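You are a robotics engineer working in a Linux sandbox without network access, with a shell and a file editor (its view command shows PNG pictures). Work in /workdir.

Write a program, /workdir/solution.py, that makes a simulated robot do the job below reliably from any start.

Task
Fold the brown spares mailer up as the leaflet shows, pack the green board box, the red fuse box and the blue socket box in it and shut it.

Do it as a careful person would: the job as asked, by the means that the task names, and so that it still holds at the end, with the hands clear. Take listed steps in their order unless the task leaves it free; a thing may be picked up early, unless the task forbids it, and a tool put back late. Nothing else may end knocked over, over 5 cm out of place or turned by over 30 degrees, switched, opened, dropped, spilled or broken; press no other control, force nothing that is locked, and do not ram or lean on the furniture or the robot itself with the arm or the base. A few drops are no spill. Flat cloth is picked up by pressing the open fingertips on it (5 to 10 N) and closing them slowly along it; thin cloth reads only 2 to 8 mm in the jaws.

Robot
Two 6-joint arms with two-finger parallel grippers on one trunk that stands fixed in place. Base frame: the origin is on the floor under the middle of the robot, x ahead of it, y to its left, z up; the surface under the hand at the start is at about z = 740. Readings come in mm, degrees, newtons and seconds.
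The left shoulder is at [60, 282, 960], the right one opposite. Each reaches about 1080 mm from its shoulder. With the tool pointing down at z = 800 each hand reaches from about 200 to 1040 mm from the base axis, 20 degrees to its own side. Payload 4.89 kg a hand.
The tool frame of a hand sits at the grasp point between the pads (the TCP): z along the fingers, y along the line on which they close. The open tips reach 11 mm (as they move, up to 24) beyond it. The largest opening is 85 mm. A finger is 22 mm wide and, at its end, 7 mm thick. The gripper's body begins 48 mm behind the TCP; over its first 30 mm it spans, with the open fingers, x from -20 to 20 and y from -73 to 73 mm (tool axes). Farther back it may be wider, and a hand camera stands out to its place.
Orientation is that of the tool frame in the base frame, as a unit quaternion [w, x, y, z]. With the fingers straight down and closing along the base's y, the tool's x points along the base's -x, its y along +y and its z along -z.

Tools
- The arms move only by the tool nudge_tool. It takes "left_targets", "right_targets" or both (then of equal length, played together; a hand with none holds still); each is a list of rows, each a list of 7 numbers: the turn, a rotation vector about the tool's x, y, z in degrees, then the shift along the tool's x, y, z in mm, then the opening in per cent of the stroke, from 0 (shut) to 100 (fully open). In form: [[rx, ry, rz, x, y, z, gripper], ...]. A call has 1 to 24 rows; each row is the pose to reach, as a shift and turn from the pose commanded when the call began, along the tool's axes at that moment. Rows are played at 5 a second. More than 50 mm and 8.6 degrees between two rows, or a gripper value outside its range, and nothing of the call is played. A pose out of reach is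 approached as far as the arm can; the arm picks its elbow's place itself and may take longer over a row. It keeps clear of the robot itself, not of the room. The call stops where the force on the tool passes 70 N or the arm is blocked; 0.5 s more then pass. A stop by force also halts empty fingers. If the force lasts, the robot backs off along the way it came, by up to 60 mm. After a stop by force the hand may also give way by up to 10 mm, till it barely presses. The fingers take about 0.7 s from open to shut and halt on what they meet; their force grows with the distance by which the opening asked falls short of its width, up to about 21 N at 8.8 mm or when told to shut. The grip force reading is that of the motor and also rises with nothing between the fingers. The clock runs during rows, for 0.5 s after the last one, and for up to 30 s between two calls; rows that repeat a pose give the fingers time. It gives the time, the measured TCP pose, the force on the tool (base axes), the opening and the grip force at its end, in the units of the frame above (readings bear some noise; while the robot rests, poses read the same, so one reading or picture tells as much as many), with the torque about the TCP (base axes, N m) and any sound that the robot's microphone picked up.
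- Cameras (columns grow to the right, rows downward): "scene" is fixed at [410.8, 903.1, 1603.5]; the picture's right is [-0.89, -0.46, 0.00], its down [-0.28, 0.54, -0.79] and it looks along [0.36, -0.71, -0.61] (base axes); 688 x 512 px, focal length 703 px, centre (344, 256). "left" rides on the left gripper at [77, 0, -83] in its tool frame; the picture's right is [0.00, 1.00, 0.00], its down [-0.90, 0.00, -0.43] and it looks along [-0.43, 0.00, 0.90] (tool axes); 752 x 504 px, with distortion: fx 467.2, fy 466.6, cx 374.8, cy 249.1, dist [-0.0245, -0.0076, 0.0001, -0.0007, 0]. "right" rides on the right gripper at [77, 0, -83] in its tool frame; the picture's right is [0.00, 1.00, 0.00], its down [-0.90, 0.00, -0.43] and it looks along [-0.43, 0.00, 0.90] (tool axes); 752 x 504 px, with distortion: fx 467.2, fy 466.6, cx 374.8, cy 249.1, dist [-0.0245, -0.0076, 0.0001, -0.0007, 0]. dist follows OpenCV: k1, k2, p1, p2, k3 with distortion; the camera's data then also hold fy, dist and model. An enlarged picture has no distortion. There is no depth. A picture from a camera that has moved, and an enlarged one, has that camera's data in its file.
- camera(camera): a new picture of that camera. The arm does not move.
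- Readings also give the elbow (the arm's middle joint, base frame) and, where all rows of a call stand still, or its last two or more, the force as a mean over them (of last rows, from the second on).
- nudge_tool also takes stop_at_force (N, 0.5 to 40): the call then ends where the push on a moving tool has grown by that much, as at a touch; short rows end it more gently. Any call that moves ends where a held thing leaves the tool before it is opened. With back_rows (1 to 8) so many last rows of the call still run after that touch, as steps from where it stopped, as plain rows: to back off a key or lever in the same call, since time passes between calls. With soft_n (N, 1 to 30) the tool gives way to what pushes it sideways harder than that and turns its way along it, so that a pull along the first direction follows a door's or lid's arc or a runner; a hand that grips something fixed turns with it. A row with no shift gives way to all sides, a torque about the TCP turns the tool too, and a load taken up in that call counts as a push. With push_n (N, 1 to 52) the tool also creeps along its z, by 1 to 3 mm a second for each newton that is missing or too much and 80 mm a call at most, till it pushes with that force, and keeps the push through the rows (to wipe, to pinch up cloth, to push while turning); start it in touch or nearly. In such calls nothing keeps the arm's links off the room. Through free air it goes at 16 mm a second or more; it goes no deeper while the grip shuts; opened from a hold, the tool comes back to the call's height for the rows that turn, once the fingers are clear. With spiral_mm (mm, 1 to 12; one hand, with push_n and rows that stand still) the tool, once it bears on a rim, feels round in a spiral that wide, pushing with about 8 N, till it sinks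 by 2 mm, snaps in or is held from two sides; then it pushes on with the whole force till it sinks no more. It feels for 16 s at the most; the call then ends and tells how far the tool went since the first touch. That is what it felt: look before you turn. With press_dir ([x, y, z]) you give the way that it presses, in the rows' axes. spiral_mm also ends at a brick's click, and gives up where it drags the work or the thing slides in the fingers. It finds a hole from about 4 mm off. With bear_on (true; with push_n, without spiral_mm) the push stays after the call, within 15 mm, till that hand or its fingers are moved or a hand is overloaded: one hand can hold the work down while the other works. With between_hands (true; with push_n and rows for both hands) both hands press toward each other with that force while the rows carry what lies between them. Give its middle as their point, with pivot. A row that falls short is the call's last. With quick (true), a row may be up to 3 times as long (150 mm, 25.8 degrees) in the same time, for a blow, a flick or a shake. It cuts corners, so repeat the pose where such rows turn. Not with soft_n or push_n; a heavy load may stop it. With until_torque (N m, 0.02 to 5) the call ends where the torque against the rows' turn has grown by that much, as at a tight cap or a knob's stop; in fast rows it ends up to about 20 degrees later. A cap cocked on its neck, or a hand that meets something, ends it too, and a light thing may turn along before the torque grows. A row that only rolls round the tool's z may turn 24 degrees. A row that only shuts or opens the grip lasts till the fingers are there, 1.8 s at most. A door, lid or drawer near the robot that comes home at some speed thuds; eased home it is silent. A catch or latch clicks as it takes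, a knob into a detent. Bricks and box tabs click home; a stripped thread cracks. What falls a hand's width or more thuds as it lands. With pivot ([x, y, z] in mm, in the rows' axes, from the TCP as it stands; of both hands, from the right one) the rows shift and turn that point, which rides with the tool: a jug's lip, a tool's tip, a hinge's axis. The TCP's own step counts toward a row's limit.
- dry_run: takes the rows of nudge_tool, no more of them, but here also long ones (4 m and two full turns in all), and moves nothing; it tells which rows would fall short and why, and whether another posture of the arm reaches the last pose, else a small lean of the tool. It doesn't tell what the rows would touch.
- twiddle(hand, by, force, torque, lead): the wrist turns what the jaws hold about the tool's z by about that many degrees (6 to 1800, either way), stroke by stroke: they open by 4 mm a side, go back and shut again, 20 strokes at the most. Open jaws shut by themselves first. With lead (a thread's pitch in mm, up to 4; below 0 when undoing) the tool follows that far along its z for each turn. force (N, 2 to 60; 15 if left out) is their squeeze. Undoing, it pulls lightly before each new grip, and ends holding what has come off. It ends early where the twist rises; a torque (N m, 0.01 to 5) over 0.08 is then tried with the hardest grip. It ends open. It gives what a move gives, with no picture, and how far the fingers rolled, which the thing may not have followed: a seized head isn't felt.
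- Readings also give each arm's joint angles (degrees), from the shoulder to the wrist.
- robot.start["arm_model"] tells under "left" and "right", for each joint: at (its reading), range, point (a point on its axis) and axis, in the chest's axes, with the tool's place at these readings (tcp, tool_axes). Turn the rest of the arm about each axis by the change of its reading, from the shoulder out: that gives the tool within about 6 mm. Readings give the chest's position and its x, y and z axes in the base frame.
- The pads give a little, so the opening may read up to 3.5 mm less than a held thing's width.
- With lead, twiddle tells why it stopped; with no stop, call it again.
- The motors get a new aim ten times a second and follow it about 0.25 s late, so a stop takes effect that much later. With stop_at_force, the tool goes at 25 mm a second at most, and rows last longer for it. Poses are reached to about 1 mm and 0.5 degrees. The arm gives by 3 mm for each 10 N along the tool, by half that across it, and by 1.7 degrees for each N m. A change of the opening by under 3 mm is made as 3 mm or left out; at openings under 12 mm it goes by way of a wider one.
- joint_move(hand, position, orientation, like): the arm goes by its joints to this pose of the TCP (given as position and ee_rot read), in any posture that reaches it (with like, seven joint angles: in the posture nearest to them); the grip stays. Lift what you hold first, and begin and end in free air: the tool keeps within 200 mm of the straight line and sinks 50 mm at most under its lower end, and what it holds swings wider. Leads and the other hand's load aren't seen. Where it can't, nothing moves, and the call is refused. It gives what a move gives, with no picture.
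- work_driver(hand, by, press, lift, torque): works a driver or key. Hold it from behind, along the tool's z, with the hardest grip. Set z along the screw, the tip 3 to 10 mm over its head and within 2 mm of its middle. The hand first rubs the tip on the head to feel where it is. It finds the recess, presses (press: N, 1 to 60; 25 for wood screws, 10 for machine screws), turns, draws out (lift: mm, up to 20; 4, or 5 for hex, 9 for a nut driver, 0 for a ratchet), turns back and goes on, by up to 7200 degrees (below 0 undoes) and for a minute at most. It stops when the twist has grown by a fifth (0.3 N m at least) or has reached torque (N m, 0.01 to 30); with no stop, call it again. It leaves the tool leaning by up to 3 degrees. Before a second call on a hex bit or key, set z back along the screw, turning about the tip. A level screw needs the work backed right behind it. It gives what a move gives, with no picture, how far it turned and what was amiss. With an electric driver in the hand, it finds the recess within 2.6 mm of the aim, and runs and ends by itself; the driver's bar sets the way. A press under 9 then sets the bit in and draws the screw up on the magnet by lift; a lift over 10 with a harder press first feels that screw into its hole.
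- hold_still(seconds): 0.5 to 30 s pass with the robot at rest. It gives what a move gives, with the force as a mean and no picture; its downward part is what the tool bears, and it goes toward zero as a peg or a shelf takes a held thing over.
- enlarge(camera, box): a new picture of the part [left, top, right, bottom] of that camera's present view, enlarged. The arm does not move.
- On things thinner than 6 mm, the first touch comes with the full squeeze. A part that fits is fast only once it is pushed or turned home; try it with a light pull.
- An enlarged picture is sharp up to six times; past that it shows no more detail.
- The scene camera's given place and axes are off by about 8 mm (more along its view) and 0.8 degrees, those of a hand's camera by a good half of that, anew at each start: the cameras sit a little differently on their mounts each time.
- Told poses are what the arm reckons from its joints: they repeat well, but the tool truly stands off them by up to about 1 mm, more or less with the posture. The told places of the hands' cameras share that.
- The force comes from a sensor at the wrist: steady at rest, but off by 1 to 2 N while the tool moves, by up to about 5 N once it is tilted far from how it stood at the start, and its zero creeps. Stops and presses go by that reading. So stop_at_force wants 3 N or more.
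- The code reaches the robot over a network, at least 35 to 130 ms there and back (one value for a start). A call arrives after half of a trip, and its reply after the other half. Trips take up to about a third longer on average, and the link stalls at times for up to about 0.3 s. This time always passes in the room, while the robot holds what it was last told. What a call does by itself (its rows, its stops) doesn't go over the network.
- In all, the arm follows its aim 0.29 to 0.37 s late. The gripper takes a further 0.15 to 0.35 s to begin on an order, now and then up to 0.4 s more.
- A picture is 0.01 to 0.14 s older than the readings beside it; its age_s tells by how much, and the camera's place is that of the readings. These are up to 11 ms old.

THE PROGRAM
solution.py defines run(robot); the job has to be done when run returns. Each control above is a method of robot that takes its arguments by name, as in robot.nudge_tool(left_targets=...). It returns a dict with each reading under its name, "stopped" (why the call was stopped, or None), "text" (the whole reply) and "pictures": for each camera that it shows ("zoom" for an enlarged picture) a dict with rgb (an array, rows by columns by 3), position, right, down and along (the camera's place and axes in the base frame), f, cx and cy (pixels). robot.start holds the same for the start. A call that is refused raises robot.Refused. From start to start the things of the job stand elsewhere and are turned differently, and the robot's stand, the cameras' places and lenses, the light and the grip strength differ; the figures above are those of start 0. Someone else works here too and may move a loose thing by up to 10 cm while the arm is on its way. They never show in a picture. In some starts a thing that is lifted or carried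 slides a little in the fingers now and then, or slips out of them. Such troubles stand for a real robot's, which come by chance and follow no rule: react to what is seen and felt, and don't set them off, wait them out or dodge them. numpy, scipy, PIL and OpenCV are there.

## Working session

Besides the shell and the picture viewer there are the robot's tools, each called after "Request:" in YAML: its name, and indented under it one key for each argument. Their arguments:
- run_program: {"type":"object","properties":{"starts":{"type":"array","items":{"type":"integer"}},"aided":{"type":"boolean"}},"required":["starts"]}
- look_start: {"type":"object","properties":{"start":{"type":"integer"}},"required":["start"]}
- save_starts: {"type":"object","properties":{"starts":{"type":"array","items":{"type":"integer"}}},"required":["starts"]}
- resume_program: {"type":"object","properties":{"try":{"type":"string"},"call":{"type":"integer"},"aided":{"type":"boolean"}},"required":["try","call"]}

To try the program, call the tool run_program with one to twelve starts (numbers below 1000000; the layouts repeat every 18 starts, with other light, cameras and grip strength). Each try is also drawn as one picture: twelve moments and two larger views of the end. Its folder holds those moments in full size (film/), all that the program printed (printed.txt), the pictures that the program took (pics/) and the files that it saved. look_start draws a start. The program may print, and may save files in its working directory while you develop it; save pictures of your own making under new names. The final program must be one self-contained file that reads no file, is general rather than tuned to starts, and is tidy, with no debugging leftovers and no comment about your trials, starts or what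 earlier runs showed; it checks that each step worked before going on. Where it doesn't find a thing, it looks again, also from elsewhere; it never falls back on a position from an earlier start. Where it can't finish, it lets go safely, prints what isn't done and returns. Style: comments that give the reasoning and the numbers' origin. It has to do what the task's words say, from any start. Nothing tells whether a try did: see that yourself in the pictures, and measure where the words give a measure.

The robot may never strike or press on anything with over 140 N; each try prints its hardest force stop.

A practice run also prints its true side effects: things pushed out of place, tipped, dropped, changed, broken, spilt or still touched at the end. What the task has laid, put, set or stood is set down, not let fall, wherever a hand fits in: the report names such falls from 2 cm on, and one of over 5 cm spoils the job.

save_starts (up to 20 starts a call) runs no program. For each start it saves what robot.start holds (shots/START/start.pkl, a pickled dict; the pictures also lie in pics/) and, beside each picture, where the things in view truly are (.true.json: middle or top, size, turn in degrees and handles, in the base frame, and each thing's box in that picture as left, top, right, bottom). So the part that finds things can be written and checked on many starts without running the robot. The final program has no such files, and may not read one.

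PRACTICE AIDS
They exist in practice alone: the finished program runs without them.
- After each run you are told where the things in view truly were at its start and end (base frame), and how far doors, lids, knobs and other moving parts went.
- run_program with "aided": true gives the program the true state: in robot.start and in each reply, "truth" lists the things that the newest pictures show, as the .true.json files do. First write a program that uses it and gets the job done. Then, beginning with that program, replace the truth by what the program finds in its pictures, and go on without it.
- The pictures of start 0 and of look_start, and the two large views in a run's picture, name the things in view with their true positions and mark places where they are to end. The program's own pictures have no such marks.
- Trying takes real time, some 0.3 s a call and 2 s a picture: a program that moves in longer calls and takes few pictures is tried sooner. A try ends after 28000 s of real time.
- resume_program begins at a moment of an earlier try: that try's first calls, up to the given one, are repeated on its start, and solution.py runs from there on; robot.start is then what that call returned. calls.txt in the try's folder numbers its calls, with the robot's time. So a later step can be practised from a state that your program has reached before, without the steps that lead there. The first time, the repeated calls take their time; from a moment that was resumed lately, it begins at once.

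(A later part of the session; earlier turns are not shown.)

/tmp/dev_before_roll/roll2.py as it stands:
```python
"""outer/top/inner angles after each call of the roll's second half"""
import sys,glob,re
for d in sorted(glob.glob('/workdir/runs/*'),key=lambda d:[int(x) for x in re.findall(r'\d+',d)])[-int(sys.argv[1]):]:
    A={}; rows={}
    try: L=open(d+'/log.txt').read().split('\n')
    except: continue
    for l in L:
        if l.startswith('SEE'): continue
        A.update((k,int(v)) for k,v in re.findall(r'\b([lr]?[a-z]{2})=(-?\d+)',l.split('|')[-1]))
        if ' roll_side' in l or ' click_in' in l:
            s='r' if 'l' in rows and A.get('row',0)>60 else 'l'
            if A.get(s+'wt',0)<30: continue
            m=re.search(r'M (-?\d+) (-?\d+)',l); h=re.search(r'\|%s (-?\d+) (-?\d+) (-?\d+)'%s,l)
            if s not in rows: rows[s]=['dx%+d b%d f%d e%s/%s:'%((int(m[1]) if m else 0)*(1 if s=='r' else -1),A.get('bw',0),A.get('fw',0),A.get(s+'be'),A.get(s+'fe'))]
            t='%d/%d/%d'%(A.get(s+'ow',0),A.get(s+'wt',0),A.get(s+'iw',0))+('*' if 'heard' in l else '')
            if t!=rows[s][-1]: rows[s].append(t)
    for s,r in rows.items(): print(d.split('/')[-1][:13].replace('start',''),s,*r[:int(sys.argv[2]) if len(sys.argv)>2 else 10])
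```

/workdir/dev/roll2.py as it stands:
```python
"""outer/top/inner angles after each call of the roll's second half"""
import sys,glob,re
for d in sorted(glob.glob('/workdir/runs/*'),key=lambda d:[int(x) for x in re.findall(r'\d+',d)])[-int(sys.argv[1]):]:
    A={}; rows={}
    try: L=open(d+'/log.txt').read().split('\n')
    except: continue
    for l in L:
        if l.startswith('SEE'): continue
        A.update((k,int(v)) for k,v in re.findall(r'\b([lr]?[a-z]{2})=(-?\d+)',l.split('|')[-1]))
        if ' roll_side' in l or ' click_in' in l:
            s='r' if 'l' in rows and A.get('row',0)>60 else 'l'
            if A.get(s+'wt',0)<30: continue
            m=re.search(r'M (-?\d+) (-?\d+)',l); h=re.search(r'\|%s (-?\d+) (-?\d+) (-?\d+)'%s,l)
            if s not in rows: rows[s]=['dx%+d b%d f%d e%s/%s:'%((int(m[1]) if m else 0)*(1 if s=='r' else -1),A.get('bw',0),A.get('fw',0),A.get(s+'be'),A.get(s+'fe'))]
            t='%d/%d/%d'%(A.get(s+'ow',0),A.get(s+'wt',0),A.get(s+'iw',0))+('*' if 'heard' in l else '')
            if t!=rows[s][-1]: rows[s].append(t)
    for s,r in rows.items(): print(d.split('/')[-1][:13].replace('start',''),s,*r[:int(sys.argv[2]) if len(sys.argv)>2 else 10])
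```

Request:
run_program:
  starts: [310,7021,400,401,402,403]
  aided: true

```text
start 310: the program ran to its end; ended at 690 s after 296 calls; force stops 0; side effects: none; picture: runs/077_start310/film.png
truly, at the start (base frame, mm): brown spares mailer middle [728.0, -108.0, 741.0], turned -91.0 degrees; green board box middle [811.0, 345.0, 748.0], turned -120.0 degrees; brown spares mailer inside top [732.0, -108.0, 743.0], turned -91.0 degrees; red fuse box middle [915.0, -387.0, 748.0], turned 154.0 degrees; blue socket box middle [957.0, -276.0, 748.0], turned -110.0 degrees; brown spares mailer right inner wall middle [725.0, -299.0, 741.0], turned to 0.0 degrees (shut 90.0, open 0.0); brown spares mailer right wall top middle [726.0, -266.0, 741.0], turned to 0.0 degrees (shut 90.0, open 0.0); brown spares mailer right outer wall middle [726.0, -232.0, 741.0], turned to -0.0 degrees (shut 90.0, open 0.0); brown spares mailer right front ear middle [643.0, -220.0, 741.0], turned to -0.0 degrees (shut 90.0, open 0.0); brown spares mailer right back ear middle [809.0, -223.0, 741.0], turned to 0.0 degrees (shut 90.0, open 0.0); brown spares mailer right lid wing middle [894.0, -215.0, 741.0], turned to 0.0 degrees (shut 90.0, open 0.0); brown spares mailer front wall middle [644.0, -107.0, 741.0], turned to -0.0 degrees (shut 90.0, open 0.0); brown spares mailer back wall middle [813.0, -109.0, 741.0], turned to -0.0 degrees (shut 90.0, open 0.0); brown spares mailer left front ear middle [646.0, 7.0, 741.0], turned to -0.0 degrees (shut 90.0, open 0.0); brown spares mailer left inner wall middle [731.0, 83.0, 741.0], turned to 0.0 degrees (shut 90.0, open 0.0); brown spares mailer left wall top middle [730.0, 50.0, 741.0], turned to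 0.0 degrees (shut 90.0, open 0.0)
truly, at the end (base frame, mm): brown spares mailer right wall top middle [704.0, -93.0, 803.0], turned to 80.8 degrees (shut 90.0, open 0.0); brown spares mailer left wall top middle [704.0, 87.0, 803.0], turned to 81.8 degrees (shut 90.0, open 0.0); brown spares mailer right lid wing middle [705.0, -83.0, 778.0], turned to 96.4 degrees (shut 90.0, open 0.0); brown spares mailer right outer wall middle [704.0, -97.0, 772.0], turned to 89.6 degrees (shut 90.0, open 0.0); brown spares mailer right inner wall middle [704.0, -89.0, 774.0], turned to 98.5 degrees (shut 90.0, open 0.0); brown spares mailer left lid wing middle [705.0, 76.0, 778.0], turned to 96.4 degrees (shut 90.0, open 0.0); brown spares mailer left outer wall middle [704.0, 90.0, 772.0], turned to 89.6 degrees (shut 90.0, open 0.0); brown spares mailer left inner wall middle [704.0, 83.0, 773.0], turned to 97.4 degrees (shut 90.0, open 0.0); brown spares mailer lid middle [705.0, -3.0, 800.0], turned to 91.3 degrees (shut 90.0, open 0.0); brown spares mailer front wall middle [650.0, -3.0, 772.0], turned to 89.2 degrees (shut 90.0, open 0.0); brown spares mailer tuck flap middle [653.0, -3.0, 771.0], turned to 88.3 degrees (shut 90.0, open 0.0); brown spares mailer back wall middle [758.0, -3.0, 772.0], turned to 91.2 degrees (shut 90.0, open 0.0)
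truly, parts that move: brown spares mailer right inner wall turns from 90 (shut) to 0 (open) degrees: 0 at the start, 0 to 108.9 on the way, 98.5 at the end; brown spares mailer right wall top turns from 90 (shut) to 0 (open) degrees: 0 at the start, -0.5 to 99.6 on the way, 80.8 at the end; brown spares mailer right outer wall turns from 90 (shut) to 0 (open) degrees: -0 at the start, -0 to 90.4 on the way, 89.6 at the end; brown spares mailer right front ear turns from 90 (shut) to 0 (open) degrees: -0 at the start, -0 to 152.6 on the way, 89.5 at the end; brown spares mailer right back ear turns from 90 (shut) to 0 (open) degrees: 0 at the start, -5.2 to 140.3 on the way, 89.5 at the end; brown spares mailer right lid wing turns from 90 (shut) to 0 (open) degrees: 0 at the start, 0 to 163.5 on the way, 96.4 at the end; brown spares mailer front wall turns from 90 (shut) to 0 (open) degrees: -0 at the start, -0.2 to 132.1 on the way, 89.2 at the end; brown spares mailer back wall turns from 90 (shut) to 0 (open) degrees: -0 at the start, -0.3 to 91.3 on the way, 91.2 at the end
The mailer is folded, packed and shut.

start 7021: the program ran to its end; ended at 683 s after 288 calls; force stops 0; side effects: none; picture: runs/077_start7021/film.png
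truly, at the start (base frame, mm): brown spares mailer middle [819.0, 4.0, 741.0], turned 64.0 degrees; green board box middle [960.0, 376.0, 748.0], turned -15.0 degrees; brown spares mailer inside top [816.0, 5.0, 743.0], turned 64.0 degrees; red fuse box middle [876.0, -273.0, 748.0], turned 96.0 degrees; blue socket box middle [1006.0, -285.0, 748.0], turned -73.0 degrees; brown spares mailer right lid wing middle [715.0, 171.0, 741.0], turned to 0.0 degrees (shut 90.0, open 0.0); brown spares mailer right back ear middle [795.0, 142.0, 741.0], turned to 0.0 degrees (shut 90.0, open 0.0); brown spares mailer left inner wall middle [735.0, -168.0, 741.0], turned to 0.0 degrees (shut 90.0, open 0.0); brown spares mailer tuck flap middle [598.0, 113.0, 741.0], turned to -0.0 degrees (shut 90.0, open 0.0); brown spares mailer left wall top middle [749.0, -138.0, 741.0], turned to 0.0 degrees (shut 90.0, open 0.0); brown spares mailer lid middle [669.0, 78.0, 741.0], turned to -0.0 degrees (shut 90.0, open 0.0); brown spares mailer left back ear middle [694.0, -62.0, 741.0], turned to 0.0 degrees (shut 90.0, open 0.0); brown spares mailer right inner wall middle [904.0, 175.0, 741.0], turned to 0.0 degrees (shut 90.0, open 0.0); brown spares mailer left outer wall middle [764.0, -108.0, 741.0], turned to -0.0 degrees (shut 90.0, open 0.0); brown spares mailer right wall top middle [889.0, 145.0, 741.0], turned to 0.0 degrees (shut 90.0, open 0.0); brown spares mailer left lid wing middle [623.0, -16.0, 741.0], turned to 0.0 degrees (shut 90.0, open 0.0)
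truly, at the end (base frame, mm): brown spares mailer left wall top middle [658.0, 91.0, 803.0], turned to 81.6 degrees (shut 90.0, open 0.0); brown spares mailer right wall top middle [656.0, -90.0, 803.0], turned to 81.6 degrees (shut 90.0, open 0.0); brown spares mailer left lid wing middle [659.0, 81.0, 778.0], turned to 94.2 degrees (shut 90.0, open 0.0); brown spares mailer left outer wall middle [658.0, 94.0, 772.0], turned to 89.6 degrees (shut 90.0, open 0.0); brown spares mailer right lid wing middle [657.0, -80.0, 778.0], turned to 94.1 degrees (shut 90.0, open 0.0); brown spares mailer left inner wall middle [658.0, 87.0, 774.0], turned to 97.6 degrees (shut 90.0, open 0.0); brown spares mailer right outer wall middle [656.0, -93.0, 772.0], turned to 89.6 degrees (shut 90.0, open 0.0); brown spares mailer right inner wall middle [656.0, -86.0, 774.0], turned to 97.7 degrees (shut 90.0, open 0.0); brown spares mailer lid middle [657.0, 0.0, 800.0], turned to 91.3 degrees (shut 90.0, open 0.0); brown spares mailer front wall middle [603.0, 1.0, 772.0], turned to 89.2 degrees (shut 90.0, open 0.0); brown spares mailer tuck flap middle [606.0, 1.0, 771.0], turned to 88.2 degrees (shut 90.0, open 0.0); brown spares mailer back wall middle [710.0, 0.0, 772.0], turned to 91.1 degrees (shut 90.0, open 0.0)
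truly, parts that move: brown spares mailer right lid wing turns from 90 (shut) to 0 (open) degrees: 0 at the start, 0 to 164 on the way, 94.1 at the end; brown spares mailer right back ear turns from 90 (shut) to 0 (open) degrees: 0 at the start, -5.1 to 142.3 on the way, 89.5 at the end; brown spares mailer left inner wall turns from 90 (shut) to 0 (open) degrees: 0 at the start, 0 to 109.1 on the way, 97.6 at the end; brown spares mailer tuck flap turns from 90 (shut) to 0 (open) degrees: -0 at the start, -0 to 119.4 on the way, 88.2 at the end; brown spares mailer left wall top turns from 90 (shut) to 0 (open) degrees: 0 at the start, 0 to 94.3 on the way, 81.6 at the end; brown spares mailer lid turns from 90 (shut) to 0 (open) degrees: -0 at the start, -0.9 to 91.4 on the way, 91.3 at the end; brown spares mailer left back ear turns from 90 (shut) to 0 (open) degrees: 0 at the start, -1.2 to 142.6 on the way, 89.5 at the end; brown spares mailer right inner wall turns from 90 (shut) to 0 (open) degrees: 0 at the start, 0 to 109.5 on the way, 97.7 at the end
The mailer is folded, packed and shut.

start 400: the program ran to its end; ended at 647 s after 278 calls; force stops 0; side effects: none; picture: runs/077_start400/film.png
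truly, at the start (base frame, mm): brown spares mailer middle [728.0, -108.0, 741.0], turned -91.0 degrees; green board box middle [811.0, 345.0, 748.0], turned -120.0 degrees; brown spares mailer inside top [732.0, -108.0, 743.0], turned -91.0 degrees; red fuse box middle [915.0, -387.0, 748.0], turned 154.0 degrees; blue socket box middle [957.0, -276.0, 748.0], turned -110.0 degrees; brown spares mailer left inner wall middle [731.0, 83.0, 741.0], turned to 0.0 degrees (shut 90.0, open 0.0); brown spares mailer left front ear middle [646.0, 7.0, 741.0], turned to -0.0 degrees (shut 90.0, open 0.0); brown spares mailer left wall top middle [730.0, 50.0, 741.0], turned to 0.0 degrees (shut 90.0, open 0.0); brown spares mailer left outer wall middle [730.0, 16.0, 741.0], turned to -0.0 degrees (shut 90.0, open 0.0); brown spares mailer left back ear middle [813.0, 5.0, 741.0], turned to 0.0 degrees (shut 90.0, open 0.0); brown spares mailer right front ear middle [643.0, -220.0, 741.0], turned to -0.0 degrees (shut 90.0, open 0.0); brown spares mailer front wall middle [644.0, -107.0, 741.0], turned to -0.0 degrees (shut 90.0, open 0.0); brown spares mailer right inner wall middle [725.0, -299.0, 741.0], turned to 0.0 degrees (shut 90.0, open 0.0); brown spares mailer right wall top middle [726.0, -266.0, 741.0], turned to 0.0 degrees (shut 90.0, open 0.0); brown spares mailer right outer wall middle [726.0, -232.0, 741.0], turned to -0.0 degrees (shut 90.0, open 0.0); brown spares mailer left lid wing middle [897.0, -6.0, 741.0], turned to 0.0 degrees (shut 90.0, open 0.0)
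truly, at the end (base frame, mm): brown spares mailer right wall top middle [709.0, -91.0, 803.0], turned to 80.2 degrees (shut 90.0, open 0.0); brown spares mailer left wall top middle [709.0, 89.0, 803.0], turned to 81.8 degrees (shut 90.0, open 0.0); brown spares mailer right lid wing middle [710.0, -81.0, 778.0], turned to 95.5 degrees (shut 90.0, open 0.0); brown spares mailer right outer wall middle [709.0, -95.0, 772.0], turned to 89.6 degrees (shut 90.0, open 0.0); brown spares mailer right inner wall middle [709.0, -88.0, 774.0], turned to 99.0 degrees (shut 90.0, open 0.0); brown spares mailer left lid wing middle [710.0, 78.0, 778.0], turned to 96.2 degrees (shut 90.0, open 0.0); brown spares mailer left outer wall middle [709.0, 92.0, 772.0], turned to 89.6 degrees (shut 90.0, open 0.0); brown spares mailer left inner wall middle [709.0, 85.0, 774.0], turned to 97.5 degrees (shut 90.0, open 0.0); brown spares mailer lid middle [710.0, -1.0, 800.0], turned to 91.3 degrees (shut 90.0, open 0.0); brown spares mailer front wall middle [655.0, -1.0, 772.0], turned to 89.2 degrees (shut 90.0, open 0.0); brown spares mailer tuck flap middle [658.0, -1.0, 771.0], turned to 88.3 degrees (shut 90.0, open 0.0); brown spares mailer back wall middle [763.0, -1.0, 772.0], turned to 91.2 degrees (shut 90.0, open 0.0)
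truly, parts that move: brown spares mailer left inner wall turns from 90 (shut) to 0 (open) degrees: 0 at the start, 0 to 108.4 on the way, 97.5 at the end; brown spares mailer left front ear turns from 90 (shut) to 0 (open) degrees: -0 at the start, -0 to 150.4 on the way, 89.5 at the end; brown spares mailer left wall top turns from 90 (shut) to 0 (open) degrees: 0 at the start, 0 to 99.3 on the way, 81.8 at the end; brown spares mailer left outer wall turns from 90 (shut) to 0 (open) degrees: -0 at the start, -0 to 90.4 on the way, 89.6 at the end; brown spares mailer left back ear turns from 90 (shut) to 0 (open) degrees: 0 at the start, -1.2 to 147.6 on the way, 89.5 at the end; brown spares mailer right front ear turns from 90 (shut) to 0 (open) degrees: -0 at the start, -0 to 153.4 on the way, 89.5 at the end; brown spares mailer front wall turns from 90 (shut) to 0 (open) degrees: -0 at the start, -0.1 to 132.9 on the way, 89.2 at the end; brown spares mailer right inner wall turns from 90 (shut) to 0 (open) degrees: 0 at the start, 0 to 108.1 on the way, 99 at the end
The mailer is folded, packed and shut.

start 401: the program ran to its end; ended at 667 s after 291 calls; force stops 0; side effects: none; picture: runs/077_start401/film.png
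truly, at the start (base frame, mm): brown spares mailer middle [721.0, 104.0, 741.0], turned -122.0 degrees; green board box middle [937.0, 351.0, 748.0], turned -3.0 degrees; brown spares mailer inside top [725.0, 101.0, 743.0], turned -122.0 degrees; red fuse box middle [764.0, -249.0, 748.0], turned -36.0 degrees; blue socket box middle [1020.0, -225.0, 748.0], turned 158.0 degrees; brown spares mailer right inner wall middle [619.0, -58.0, 741.0], turned to 0.0 degrees (shut 90.0, open 0.0); brown spares mailer right wall top middle [637.0, -30.0, 741.0], turned to 0.0 degrees (shut 90.0, open 0.0); brown spares mailer left front ear middle [712.0, 244.0, 741.0], turned to -0.0 degrees (shut 90.0, open 0.0); brown spares mailer right outer wall middle [655.0, -1.0, 741.0], turned to -0.0 degrees (shut 90.0, open 0.0); brown spares mailer right front ear middle [590.0, 52.0, 741.0], turned to -0.0 degrees (shut 90.0, open 0.0); brown spares mailer front wall middle [650.0, 149.0, 741.0], turned to 0.0 degrees (shut 90.0, open 0.0); brown spares mailer left outer wall middle [787.0, 208.0, 741.0], turned to -0.0 degrees (shut 90.0, open 0.0); brown spares mailer left wall top middle [805.0, 237.0, 741.0], turned to 0.0 degrees (shut 90.0, open 0.0); brown spares mailer right back ear middle [731.0, -37.0, 741.0], turned to 0.0 degrees (shut 90.0, open 0.0); brown spares mailer left inner wall middle [823.0, 265.0, 741.0], turned to 0.0 degrees (shut 90.0, open 0.0); brown spares mailer left back ear middle [852.0, 155.0, 741.0], turned to 0.0 degrees (shut 90.0, open 0.0)
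truly, at the end (base frame, mm): brown spares mailer left wall top middle [660.0, 95.0, 803.0], turned to 82.2 degrees (shut 90.0, open 0.0); brown spares mailer right wall top middle [659.0, -85.0, 803.0], turned to 81.2 degrees (shut 90.0, open 0.0); brown spares mailer left lid wing middle [661.0, 84.0, 778.0], turned to 96.3 degrees (shut 90.0, open 0.0); brown spares mailer right lid wing middle [660.0, -74.0, 778.0], turned to 97.6 degrees (shut 90.0, open 0.0); brown spares mailer left outer wall middle [660.0, 98.0, 772.0], turned to 89.6 degrees (shut 90.0, open 0.0); brown spares mailer right outer wall middle [659.0, -89.0, 772.0], turned to 89.6 degrees (shut 90.0, open 0.0); brown spares mailer right inner wall middle [659.0, -82.0, 774.0], turned to 98.0 degrees (shut 90.0, open 0.0); brown spares mailer left inner wall middle [660.0, 91.0, 773.0], turned to 97.1 degrees (shut 90.0, open 0.0); brown spares mailer lid middle [660.0, 5.0, 800.0], turned to 91.3 degrees (shut 90.0, open 0.0); brown spares mailer front wall middle [605.0, 5.0, 772.0], turned to 89.2 degrees (shut 90.0, open 0.0); brown spares mailer tuck flap middle [608.0, 5.0, 771.0], turned to 88.3 degrees (shut 90.0, open 0.0); brown spares mailer back wall middle [713.0, 5.0, 772.0], turned to 91.2 degrees (shut 90.0, open 0.0)
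truly, parts that move: brown spares mailer right inner wall turns from 90 (shut) to 0 (open) degrees: 0 at the start, 0 to 108.3 on the way, 98 at the end; brown spares mailer right wall top turns from 90 (shut) to 0 (open) degrees: 0 at the start, -0.3 to 99.7 on the way, 81.2 at the end; brown spares mailer left front ear turns from 90 (shut) to 0 (open) degrees: -0 at the start, -0 to 150.2 on the way, 89.5 at the end; brown spares mailer right outer wall turns from 90 (shut) to 0 (open) degrees: -0 at the start, -0 to 90.4 on the way, 89.6 at the end; brown spares mailer right front ear turns from 90 (shut) to 0 (open) degrees: -0 at the start, -0 to 152.1 on the way, 89.5 at the end; brown spares mailer front wall turns from 90 (shut) to 0 (open) degrees: 0 at the start, -0.2 to 133.3 on the way, 89.2 at the end; brown spares mailer left outer wall turns from 90 (shut) to 0 (open) degrees: -0 at the start, -0 to 90.3 on the way, 89.6 at the end; brown spares mailer left wall top turns from 90 (shut) to 0 (open) degrees: 0 at the start, 0 to 98.2 on the way, 82.2 at the end
The mailer is folded, packed and shut.

start 402: the program ran to its end; ended at 767 s after 329 calls; force stops 0; side effects: none; picture: runs/077_start402/film.png
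truly, at the start (base frame, mm): brown spares mailer middle [741.0, 87.0, 741.0], turned 141.0 degrees; green board box middle [837.0, 374.0, 748.0], turned 86.0 degrees; brown spares mailer inside top [739.0, 84.0, 743.0], turned 141.0 degrees; red fuse box middle [788.0, -162.0, 748.0], turned 104.0 degrees; blue socket box middle [835.0, -269.0, 748.0], turned -100.0 degrees; brown spares mailer right inner wall middle [593.0, 208.0, 741.0], turned to 0.0 degrees (shut 90.0, open 0.0); brown spares mailer right wall top middle [619.0, 187.0, 741.0], turned to 0.0 degrees (shut 90.0, open 0.0); brown spares mailer right outer wall middle [645.0, 166.0, 741.0], turned to -0.0 degrees (shut 90.0, open 0.0); brown spares mailer right front ear middle [705.0, 224.0, 741.0], turned to -0.0 degrees (shut 90.0, open 0.0); brown spares mailer tuck flap middle [585.0, -104.0, 741.0], turned to -0.0 degrees (shut 90.0, open 0.0); brown spares mailer right back ear middle [600.0, 95.0, 741.0], turned to 0.0 degrees (shut 90.0, open 0.0); brown spares mailer lid middle [635.0, -42.0, 741.0], turned to -0.0 degrees (shut 90.0, open 0.0); brown spares mailer right lid wing middle [554.0, 23.0, 741.0], turned to 0.0 degrees (shut 90.0, open 0.0); brown spares mailer left lid wing middle [716.0, -109.0, 741.0], turned to 0.0 degrees (shut 90.0, open 0.0); brown spares mailer front wall middle [794.0, 153.0, 741.0], turned to 0.0 degrees (shut 90.0, open 0.0); brown spares mailer back wall middle [688.0, 22.0, 741.0], turned to -0.0 degrees (shut 90.0, open 0.0)
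truly, at the end (base frame, mm): brown spares mailer right wall top middle [659.0, -86.0, 803.0], turned to 80.0 degrees (shut 90.0, open 0.0); brown spares mailer left wall top middle [660.0, 94.0, 803.0], turned to 80.9 degrees (shut 90.0, open 0.0); brown spares mailer right lid wing middle [660.0, -75.0, 778.0], turned to 96.2 degrees (shut 90.0, open 0.0); brown spares mailer left lid wing middle [661.0, 84.0, 778.0], turned to 95.7 degrees (shut 90.0, open 0.0); brown spares mailer right outer wall middle [659.0, -89.0, 772.0], turned to 89.6 degrees (shut 90.0, open 0.0); brown spares mailer left outer wall middle [660.0, 98.0, 772.0], turned to 89.6 degrees (shut 90.0, open 0.0); brown spares mailer right inner wall middle [659.0, -82.0, 774.0], turned to 99.2 degrees (shut 90.0, open 0.0); brown spares mailer left inner wall middle [660.0, 90.0, 774.0], turned to 98.3 degrees (shut 90.0, open 0.0); brown spares mailer lid middle [660.0, 4.0, 800.0], turned to 91.3 degrees (shut 90.0, open 0.0); brown spares mailer front wall middle [606.0, 4.0, 772.0], turned to 89.2 degrees (shut 90.0, open 0.0); brown spares mailer tuck flap middle [609.0, 4.0, 771.0], turned to 88.3 degrees (shut 90.0, open 0.0); brown spares mailer back wall middle [713.0, 4.0, 772.0], turned to 91.2 degrees (shut 90.0, open 0.0)
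truly, parts that move: brown spares mailer right inner wall turns from 90 (shut) to 0 (open) degrees: 0 at the start, 0 to 109.6 on the way, 99.2 at the end; brown spares mailer right wall top turns from 90 (shut) to 0 (open) degrees: 0 at the start, -0.6 to 99.2 on the way, 80 at the end; brown spares mailer right outer wall turns from 90 (shut) to 0 (open) degrees: -0 at the start, -0 to 90.1 on the way, 89.6 at the end; brown spares mailer right front ear turns from 90 (shut) to 0 (open) degrees: -0 at the start, -0 to 154 on the way, 89.5 at the end; brown spares mailer tuck flap turns from 90 (shut) to 0 (open) degrees: -0 at the start, -1.2 to 117.5 on the way, 88.3 at the end; brown spares mailer right back ear turns from 90 (shut) to 0 (open) degrees: 0 at the start, -5.2 to 141.8 on the way, 89.5 at the end; brown spares mailer lid turns from 90 (shut) to 0 (open) degrees: -0 at the start, -0.8 to 91.3 on the way, 91.3 at the end; brown spares mailer right lid wing turns from 90 (shut) to 0 (open) degrees: 0 at the start, 0 to 162.5 on the way, 96.2 at the end
The mailer is folded, packed and shut.

start 403: the program ran to its end; ended at 748 s after 332 calls; force stops 0; side effects: none; picture: runs/077_start403/film.png
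truly, at the start (base frame, mm): brown spares mailer middle [792.0, 195.0, 741.0], turned -30.0 degrees; green board box middle [1047.0, 430.0, 748.0], turned -93.0 degrees; brown spares mailer inside top [794.0, 198.0, 743.0], turned -30.0 degrees; red fuse box middle [786.0, -29.0, 748.0], turned -153.0 degrees; blue socket box middle [988.0, -50.0, 748.0], turned -15.0 degrees; brown spares mailer left inner wall middle [627.0, 292.0, 741.0], turned to -0.0 degrees (shut 90.0, open 0.0); brown spares mailer left wall top middle [656.0, 275.0, 741.0], turned to -0.0 degrees (shut 90.0, open 0.0); brown spares mailer left outer wall middle [685.0, 258.0, 741.0], turned to -0.0 degrees (shut 90.0, open 0.0); brown spares mailer left front ear middle [652.0, 181.0, 741.0], turned to -0.0 degrees (shut 90.0, open 0.0); brown spares mailer left back ear middle [736.0, 324.0, 741.0], turned to 0.0 degrees (shut 90.0, open 0.0); brown spares mailer left lid wing middle [787.0, 393.0, 741.0], turned to 0.0 degrees (shut 90.0, open 0.0)
truly, at the end (base frame, mm): brown spares mailer middle [704.0, 3.0, 741.0], turned -91.0 degrees; brown spares mailer left wall top middle [705.0, 93.0, 803.0], turned to 80.6 degrees (shut 90.0, open 0.0); brown spares mailer right wall top middle [703.0, -87.0, 803.0], turned to 80.9 degrees (shut 90.0, open 0.0); brown spares mailer left lid wing middle [706.0, 82.0, 778.0], turned to 96.8 degrees (shut 90.0, open 0.0); brown spares mailer left outer wall middle [705.0, 96.0, 772.0], turned to 89.6 degrees (shut 90.0, open 0.0); brown spares mailer right lid wing middle [704.0, -76.0, 778.0], turned to 98.4 degrees (shut 90.0, open 0.0); brown spares mailer left inner wall middle [705.0, 89.0, 774.0], turned to 98.6 degrees (shut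 90.0, open 0.0); brown spares mailer right outer wall middle [703.0, -91.0, 772.0], turned to 89.6 degrees (shut 90.0, open 0.0); brown spares mailer right inner wall middle [703.0, -84.0, 774.0], turned to 98.3 degrees (shut 90.0, open 0.0); brown spares mailer lid middle [705.0, 3.0, 800.0], turned to 91.3 degrees (shut 90.0, open 0.0); brown spares mailer front wall middle [650.0, 3.0, 772.0], turned to 89.2 degrees (shut 90.0, open 0.0); brown spares mailer tuck flap middle [653.0, 3.0, 771.0], turned to 88.3 degrees (shut 90.0, open 0.0); brown spares mailer back wall middle [758.0, 2.0, 772.0], turned to 91.2 degrees (shut 90.0, open 0.0)
truly, parts that move: brown spares mailer left inner wall turns from 90 (shut) to 0 (open) degrees: -0 at the start, -0 to 110 on the way, 98.6 at the end; brown spares mailer left wall top turns from 90 (shut) to 0 (open) degrees: -0 at the start, -0 to 99.6 on the way, 80.6 at the end; brown spares mailer left outer wall turns from 90 (shut) to 0 (open) degrees: -0 at the start, -0 to 90.4 on the way, 89.6 at the end; brown spares mailer left front ear turns from 90 (shut) to 0 (open) degrees: -0 at the start, -0 to 153.9 on the way, 89.5 at the end; brown spares mailer left back ear turns from 90 (shut) to 0 (open) degrees: 0 at the start, -1.2 to 146.4 on the way, 89.5 at the end; brown spares mailer left lid wing turns from 90 (shut) to 0 (open) degrees: 0 at the start, 0 to 162.7 on the way, 96.8 at the end; brown spares mailer front wall turns from 90 (shut) to 0 (open) degrees: 0 at the start, -0.2 to 133.3 on the way, 89.2 at the end; brown spares mailer back wall turns from 90 (shut) to 0 (open) degrees: -0 at the start, -0.3 to 91.3 on the way, 91.2 at the end
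The mailer is folded, packed and shut.
```

```bash
cd /workdir; python3 dev/sum.py 6; python3 dev/roll2.py 6 12; grep -h "roll_side" runs/077_start310/log.txt | cut -c1-200
```

```text
077_start310 drags 2 setdowns 3 letgo 1 [survey fit 0.98 err [-0.8 -7.7] -0.2] [place_b fit 0.84 err [-0.8  0.5] -0.2] [place_b fit 0.83 err [-0.4  0.8] -0.4] held b87 f85 [roll_side@123 (left hand): the held thing left the tool;] click@1 [roll_side@141 (right hand): the held thing left the tool] click@1 [stow@203 (right hand): the held thing left the tool] [bend_tuck@265 (left hand): the held thing left the tool;] [lower_lid@292 (left hand): the held thing left the tool;] END 296
077_start400 drags 2 setdowns 3 letgo 0 [place_b fit 0.84 err [-1.  -0.7] -0.1] [place_b fit 0.82 err [-0.9 -1. ] 0.5] held b86 f91 click@1 click@0 [roll_side@144 (right hand): the held thing left the tool] click@1 click@0 [bend_tuck@247 (left hand): the held thing left the tool;] [lower_lid@274 (left hand): the held thing left the tool;] END 278
077_start401 drags 2 setdowns 4 letgo 0 [place_b fit 0.83 err [ 0.6 -0.6] 0.3] [place_b fit 0.82 err [ 0.  -0.2] -0.3] held b86 f84 [roll_side@142 (left hand): the held thing left the tool;] click@1 [roll_side@160 (right hand): the held thing left the tool] click@1 [bend_tuck@260 (left hand): the held thing left the tool;] [lower_lid@287 (left hand): the held thing left the tool;] END 291
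077_start402 drags 4 setdowns 4 letgo 0 [place_b fit 0.86 err [0.4 0.6] 0.1] [place_b fit 0.87 err [-0.2 -0.1] -0.0] [place_b fit 0.83 err [-0.3 -0. ] -0.2] [place_b fit 0.82 err [-0.3 -0.1] -0.3] held b84 f86 click@1 click@2 [lock_si fit 0.87 err [ 0.1 -2.4] 0.6] [bend_tuck@298 (left hand): the held thing left the tool;] [lower_lid@325 (left hand): the held thing left the tool;] END 329
077_start403 drags 3 setdowns 6 letgo 0 [miss clear_b blue] [place_b fit 0.84 err [-1.4 -0.7] 0.3] [place_b fit 0.84 err [-1.1 -0.8] 0.4] held b87 f88 [roll_side@182 (left hand): the held thing left the tool;] click@1 [roll_side@200 (right hand): the held thing left the tool] click@1 [bend_tuck@301 (left hand): the held thing left the tool;] [lower_lid@328 (left hand): the held thing left the tool;] END 332
077_start7021 drags 3 setdowns 3 letgo 0 [survey fit 0.99 err [-2.3  4.6] 0.3] [place_b fit 0.78 err [-0.5  0.1] -0.1] [place_b fit 0.83 err [0.1 0.3] -0.4] held b86 f84 [roll_side@141 (left hand): the held thing left the tool;] click@1 click@1 [bend_tuck@257 (left hand): the held thing left the tool;] [lower_lid@284 (left hand): the held thing left the tool;] END 288
077_310 l dx+0 b87 f85 e89/87: 88/74/12 90/79/9 90/94/9 90/100/23 90/100/42 90/100/53 90/100/63 90/90/74 90/72/108 90/81/99* 90/81/99
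077_310 r dx+1 b89 f87 e89/89: 87/78/11 90/81/9 90/94/9 90/100/20 90/100/41 90/100/52 90/100/62 90/89/75 90/71/109 90/81/100*
077_400 l dx+2 b86 f91 e89/88: 88/73/12 88/79/9 90/93/9 90/99/21 90/99/40 90/99/51 90/99/63 90/84/82 90/72/108 90/78/103 90/78/100
077_400 r dx+0 b86 f91 e89/89: 87/76/12 90/81/9 90/95/9 90/100/21 90/100/43 90/100/52 90/100/63 90/84/83 90/72/108 90/74/106 90/79/100
077_401 l dx+0 b86 f84 e89/88: 88/76/12 88/83/9 88/97/9 88/97/26 88/97/44 88/97/54 88/88/74 88/81/87 90/71/109 90/82/99* 90/82/99
077_401 r dx+0 b88 f86 e89/89: 88/74/12 88/82/9 90/96/9 90/100/24 90/100/42 90/100/52 90/91/70 90/83/84 90/72/108 90/81/99*
077_402 l dx+0 b84 f86 e88/88: 87/75/12 87/81/9 90/94/9 90/99/22 90/99/42 90/99/52 90/99/63 90/80/88 90/71/109 90/80/100* 90/80/100
077_402 r dx+0 b86 f86 e89/90: 88/76/12 88/82/9 90/95/9 90/99/24 90/99/42 90/99/53 90/99/63 90/79/90 90/70/110 90/78/102 90/80/102*
077_403 l dx+0 b87 f90 e89/90: 86/76/12 90/82/9 90/94/9 90/100/21 90/100/40 90/100/51 90/100/61 90/83/84 90/70/110 90/80/100* 90/80/100
077_403 r dx+2 b90 f90 e89/88: 88/76/12 90/80/9 90/95/9 90/100/23 90/100/40 90/100/51 90/100/62 90/86/80 90/70/110 90/81/100*
077_7021 l dx+0 b86 f84 e89/90: 86/77/12 89/80/9 89/92/11 89/92/29 89/92/46 89/92/58 89/94/68 89/82/85 89/71/109 89/81/99* 89/81/99
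077_7021 r dx+1 b89 f87 e89/88: 86/77/12 90/82/9 90/95/9 90/100/22 90/100/41 90/100/52 90/94/68 90/82/86 90/71/110 90/82/99*
113 roll_side:995 |l -274 -47 86 F1 3 0 w0.0 g19.3|r 90 6 14 F-1 -4 7 w3.2 g19.3 | M -1 2 1 y0.2 t0|
114 roll_side:996 |l -210 -46 -38 F0 3 0 w0.0 g19.2|r 90 6 13 F-2 -4 7 w3.2 g19.2 | M -1 2 2 y0.2 t0|
115 roll_side:997 |l -100 -7 101 F-1 3 0 w0.0 g18.9|r 90 7 13 F-1 -1 6 w3.2 g19.6 | M -1 4 2 y-0.8 t0|lbe=89 liw=6 low=84 lwt=7 rbe=90 rfe=89
116 roll_side:1000 |l -84 -8 60 F0 2 3 w47.2 g0.4|r 90 7 13 F-1 -1 6 w2.8 g19.6 | M -0 4 1 y-0.8 t0|liw=12 low=88 lwt=74
117 roll_side:1006 |l -80 -7 60 F-1 1 3 w31.6 g1.9|r 90 7 13 F-1 -1 6 w2.8 g19.0 | M -0 4 1 y-0.8 t0|lfe=90 liw=9 low=90 lwt=79
118 roll_side:1006 |l -79 -7 54 F-1 2 2 w31.2 g0.9|r 90 7 13 F-1 -1 6 w2.8 g18.8 | M -0 4 1 y-0.8 t0|lwt=94
119 roll_side:1006 |l -79 -7 45 F-1 1 5 w31.6 g0.9|r 90 7 13 F-1 -1 6 w2.8 g19.2 | M -0 4 1 y-0.8 t0|liw=23 lwt=100
120 roll_side:1006 |l -79 -7 31 F-1 1 4 w32.0 g0.9|r 90 7 13 F-1 -1 6 w2.8 g20.0 | M -0 4 1 y-0.8 t0|liw=42
121 roll_side:1006 |l -79 -7 17 F0 1 3 w32.0 g1.1|r 90 7 13 F-1 -1 6 w2.8 g19.1 | M -0 4 1 y-0.8 t0|bw=89 liw=53
122 roll_side:1013 |l -79 -7 17 F0 1 2 w32.0 g1.2|r 90 7 13 F-1 -1 6 w2.8 g19.0 | M -0 4 1 y-0.8 t0|fw=87
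123 roll_side:1016 |l -83 -7 16 F1 1 1 w25.2 g0.1 | M -0 4 2 y-0.8 t0|liw=63 STOP stopped in row 3 (left hand): the held thing left the tool; the comman
124 roll_side:1016 |l -83 -7 16 F2 1 1 w25.6 g0.7|r 90 7 12 F0 -2 6 w2.8 g19.2 | M -0 4 1 y0.2 t0|
125 roll_side:1016 |l -86 -8 18 F2 1 1 w22.4 g12.9|r 89 7 12 F-3 0 6 w3.2 g19.2 | M -2 4 2 y0.2 t0|liw=74 lwt=90
131 roll_side:995 |r 274 -46 86 F2 2 2 w0.0 g19.5 | M 1 3 2 y0.2 t0|
132 roll_side:996 |r 210 -47 -39 F2 1 2 w0.0 g19.4 | M 1 3 2 y0.2 t0|
133 roll_side:997 |r 100 -8 101 F3 1 2 w0.0 g18.8 | M 1 3 2 y0.2 t1|rbe=89 riw=6 row=84 rwt=6
134 roll_side:1000 |r 84 -8 59 F2 1 3 w47.2 g0.2 | M 1 3 2 y0.2 t0|riw=11 row=87 rwt=78
135 roll_side:1006 |r 80 -8 59 F2 2 3 w32.0 g1.3 | M 1 3 2 y0.2 t0|riw=9 row=90 rwt=81
136 roll_side:1006 |r 79 -8 53 F2 1 2 w34.4 g0.3 | M 1 3 2 y0.2 t0|rwt=94
137 roll_side:1006 |r 78 -8 45 F1 0 4 w34.4 g0.5 | M 1 3 2 y0.2 t0|riw=20 rwt=100
138 roll_side:1006 |r 78 -8 31 F2 1 3 w33.6 g1.8 | M 1 3 2 y0.2 t0|riw=41
139 roll_side:1006 |r 79 -7 17 F2 0 3 w33.6 g2.1 | M 1 3 2 y0.2 t0|riw=52
140 roll_side:1013 |l -90 -8 18 F-1 1 0 w9.2 g23.6|r 79 -7 17 F1 -1 2 w33.2 g1.3 | M 1 3 2 y0.2 t0|
141 roll_side:1016 |r 83 -8 16 F1 -1 1 w26.0 g1.4 | M 1 3 2 y0.2 t0|riw=62 STOP stopped in row 3 (right hand): the held thing left the tool; the comma
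142 roll_side:1016 |l -90 -8 18 F0 1 0 w9.2 g23.6|r 83 -8 16 F0 0 0 w26.0 g1.7 | M 1 3 2 y0.2 t0|
143 roll_side:1016 |r 86 -8 19 F-2 1 0 w22.4 g12.8 | M 2 3 2 y0.2 t1|riw=75 rwt=89
```

```bash
cd /workdir; sed -n '/===== shut/,$p' runs/077_start7021/log.txt | cut -c1-190; cat dev/marg.py | head -40
```

```text
===== shut after call 249
250 hold_down:1382 |l -99 0 69 F1 0 0 w70.4 g0.2 | M 1 -0 1 y0.0 t0|
251 hold_down:1383 |l -100 1 59 F0 -1 12 w70.8 g4.1 | M 1 -0 1 y0.0 t0|
252 pinch_tuck:1333 |l -100 1 59 F-2 -2 12 w71.6 g3.9|r 24 54 231 F0 -1 0 w50.4 g0.1 | M 1 -0 1 y0.0 t0|
253 pinch_tuck:1334 |l -100 1 59 F-2 -2 12 w71.6 g3.4|r 25 54 181 F1 -1 1 w2.8 g19.4 | M 1 -0 2 y0.0 t0|
254 bend_tuck:1389 |l -100 1 58 F-1 0 10 w71.2 g3.0|r 25 40 168 F1 -4 3 w3.2 g18.6 | M 3 2 2 y1.0 t0| G(-35 3 10 y-89 t0)  R(38 -22 11 y0 t0)  B(38 22 11 y1 t0) lid=2 tf=88
255 bend_tuck:1390 |l -100 1 58 F-1 0 10 w71.2 g3.5|r 25 40 168 F1 -4 3 w3.2 g19.2 | M 3 2 2 y1.0 t0|
256 bend_tuck:1392 |l -100 1 58 F-1 0 10 w71.2 g3.0|r 24 -15 215 F-2 -2 1 w24.8 g0.1 | M 3 2 1 y1.0 t0|tf=49
257 bend_tuck:1393 |l -100 0 143 F1 -1 -1 w69.2 g0.0 | M 3 2 1 y1.0 t0| STOP stopped in row 3 (left hand): the held thing left the tool; the comman
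258 bend_tuck:1393 |l -99 0 211 F1 -1 -1 w69.2 g0.1|r 25 -14 215 F-1 -2 1 w24.8 g0.1 | M 3 2 1 y1.0 t0|
259 look:727 |l -168 -42 302 F1 -1 -1 w85.2 g0.1|r 181 -36 303 F1 -1 -1 w84.8 g0.0 | M 3 2 1 y1.0 t0|
SEE fit 0.99 at 658 2 -90.3 err [0.6 0.5] 0.3 lid=1 tuck=48 |  t0.4
262 hold_down:1382 |l -99 0 70 F1 -1 0 w70.4 g0.0 | M 1 0 1 y0.3 t0|
263 hold_down:1383 |l -99 1 60 F0 -2 13 w72.0 g3.5 | M 1 0 1 y0.3 t0|
264 lower_lid:1432 |l -99 1 60 F-1 -2 14 w71.6 g4.2|r 20 53 214 F0 -1 0 w60.8 g0.0 | M 1 0 1 y0.3 t0|
265 lower_lid:1433 |l -99 0 60 F-1 -2 13 w71.2 g4.4|r 20 39 154 F1 -2 5 w42.4 g1.3 | M 1 0 1 y0.3 t0|lid=4 tf=110
266 lower_lid:1436 |l -99 0 60 F-1 -2 13 w71.2 g4.6|r 20 25 147 F0 -1 4 w33.6 g0.9 | M 1 0 1 y0.3 t0|lid=10 tf=115
267 lower_lid:1436 |l -99 0 60 F-1 -2 13 w71.2 g4.4|r 20 12 139 F0 -1 5 w34.4 g1.6 | M 1 0 1 y0.3 t0|bw=91 lid=16
268 lower_lid:1436 |l -99 0 60 F-1 -2 13 w71.2 g4.9|r 20 3 128 F1 0 6 w39.2 g4.0 | M 1 0 1 y0.3 t0|lid=24
269 lower_lid:1436 |l -99 0 60 F0 -2 13 w71.2 g4.3|r 20 -5 113 F1 2 2 w44.0 g4.9 | M 1 -1 1 y0.3 t0| B(37 19 11 y0 t0) llw=94 lid=34 rlw=94 tf=118
270 lower_lid:1436 |l -99 0 60 F0 -2 13 w71.6 g3.9|r 20 -11 105 F1 0 3 w42.4 g3.7 | M 1 -1 1 y0.3 t0|lid=42
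271 lower_lid:1436 |l -99 0 60 F0 -2 13 w71.2 g4.2|r 20 -16 97 F0 -1 3 w42.4 g4.0 | M 1 -1 1 y0.3 t0|lid=48
272 lower_lid:1436 |l -99 0 60 F-1 -2 13 w71.2 g4.5|r 20 -18 92 F0 -1 3 w42.4 g3.5 | M 1 -1 1 y0.3 t0|lid=53
273 lower_lid:1436 |l -99 0 60 F-1 -2 13 w71.2 g4.5|r 20 -20 87 F-1 -2 4 w42.4 g3.5 | M 1 -1 1 y0.3 t0|lid=57
274 lower_lid:1436 |l -99 0 60 F0 -2 13 w71.2 g4.3|r 20 -22 81 F0 -2 4 w42.4 g3.0 | M 1 -1 1 y0.3 t0|lid=62
275 lower_lid:1439 |l -99 0 60 F-1 -2 13 w71.2 g4.2|r 20 -25 83 F-1 -1 4 w48.4 g1.8 | M 1 -1 1 y0.3 t0|tf=105
276 lower_lid:1439 |l -99 0 60 F0 -2 13 w71.2 g4.4|r 20 -31 87 F0 3 3 w61.6 g2.4 | M 1 -1 1 y-0.7 t0|
277 lower_lid:1439 |l -99 0 60 F-1 -2 13 w71.2 g4.4|r 20 -42 78 F0 2 3 w76.4 g2.3 | M 1 -1 1 y-0.7 t0|lid=73 tf=102
278 lower_lid:1439 |l -99 0 60 F-1 -2 13 w71.2 g3.9|r 20 -44 70 F2 -1 4 w76.0 g1.0 | M 1 -1 1 y-0.7 t0|lid=82 tf=97
279 lower_lid:1439 |l -99 0 60 F-1 -2 13 w71.2 g4.1|r 20 -45 66 F1 -1 4 w76.0 g0.8 | M 1 -1 1 y-0.7 t0|lid=86 tf=93
280 press_lid:1372 |l -99 0 60 F-1 -2 13 w71.2 g4.6|r 20 -45 61 F0 -1 5 w76.0 g1.2 | M 1 -1 1 y-0.7 t0|lid=91 tf=88
281 press_lid:1373 |l -99 0 60 F-1 -2 12 w71.2 g4.3|r 20 -45 61 F1 -1 5 w76.0 g1.0 | M 1 -1 1 y-0.7 t0|
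282 press_lid:1374 |l -99 0 60 F-1 -2 13 w71.2 g4.3|r 20 -45 79 F0 -1 0 w75.6 g0.0 | M 1 -1 1 y-0.7 t0|
283 press_lid:1375 |l -99 0 60 F-1 -2 13 w71.6 g4.2|r 20 -46 215 F0 -1 0 w75.6 g0.0 | M 1 -1 1 y-0.7 t0|
284 lower_lid:1441 |l -99 -1 143 F1 -1 -1 w69.2 g0.1 | M 2 -1 1 y-0.7 t0| STOP stopped in row 3 (left hand): the held thing left the tool; the comman
285 lower_lid:1441 |l -99 0 212 F1 -1 -1 w69.2 g0.0|r 20 -45 215 F0 0 0 w75.6 g0.0 | M 2 -1 1 y-0.7 t0|
286 look:727 |l -171 -41 303 F1 -1 -1 w85.2 g0.0|r 179 -40 303 F2 -1 0 w85.2 g0.1 | M 2 -1 1 y-0.7 t0|
SEE fit 0.92 at 656 1 -90.8 err [0.9 0.6] -0.2 lid=78 tuck=94 |  t0.4
FLAP lid 92 91.3 False
END 288
"""key values of each stage in the N newest full runs"""
import sys,glob,re
for d in sorted(glob.glob('/workdir/runs/*'),key=lambda d:[int(x) for x in re.findall(r'\d+',d)])[-int(sys.argv[1]):]:
    try: L=open(d+'/log.txt').read().split('\n')
    except: continue
    if not any(l.startswith('===== survey') for l in L): continue
    A={}; o=[]; prev=''; P={}; lid=[]
    for l in L:
        m=re.match(r' *\d+ (\w+):',l); fn=m[1] if m else None
        if fn and fn!=prev:
            if fn=='look' and prev=='fold_back': o.append('b%s'%A.get('bw'))
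            if fn=='look' and prev=='fold_front': o.append('f%s'%A.get('fw'))
            if prev=='fold_ears' and fn=='look': o.append('e'+'/'.join(str(A.get(k,'')) for k in ('rbe','rfe','lbe','lfe') if A.get(k,0)>20))
            if fn=='hold_ears': o.append('(b%s f%s)'%(A.get('bw'),A.get('fw')))
            if prev=='release' and fn=='look' and A.get('rlw',0)>20: o.append('w%s/%s'%(A.get('rlw'),A.get('llw','')))
            prev=fn
        if not l.startswith('SEE'): A.update((k,int(v)) for k,v in re.findall(r'\b([lr]?[a-z]{2})=(-?\d+)',l.split('|')[-1]))
        for k,x,y,z in re.findall(r'([GRB])\((-?\d+) (-?\d+) (-?\d+)',l): P[k]='%s,%s'%(x,y)
        if fn in('lower_lid','press_lid'):
            f=re.search(r'\|r \S+ \S+ \S+ F(-?\d+) (-?\d+) (-?\d+)',l)
            if f and A.get('lid',0)>40: lid.append(max(abs(int(v)) for v in f.groups()))
    print(d.split('/')[-1].replace('start',''),*o,*P.values(),'lidF',max(lid or [0]))
```

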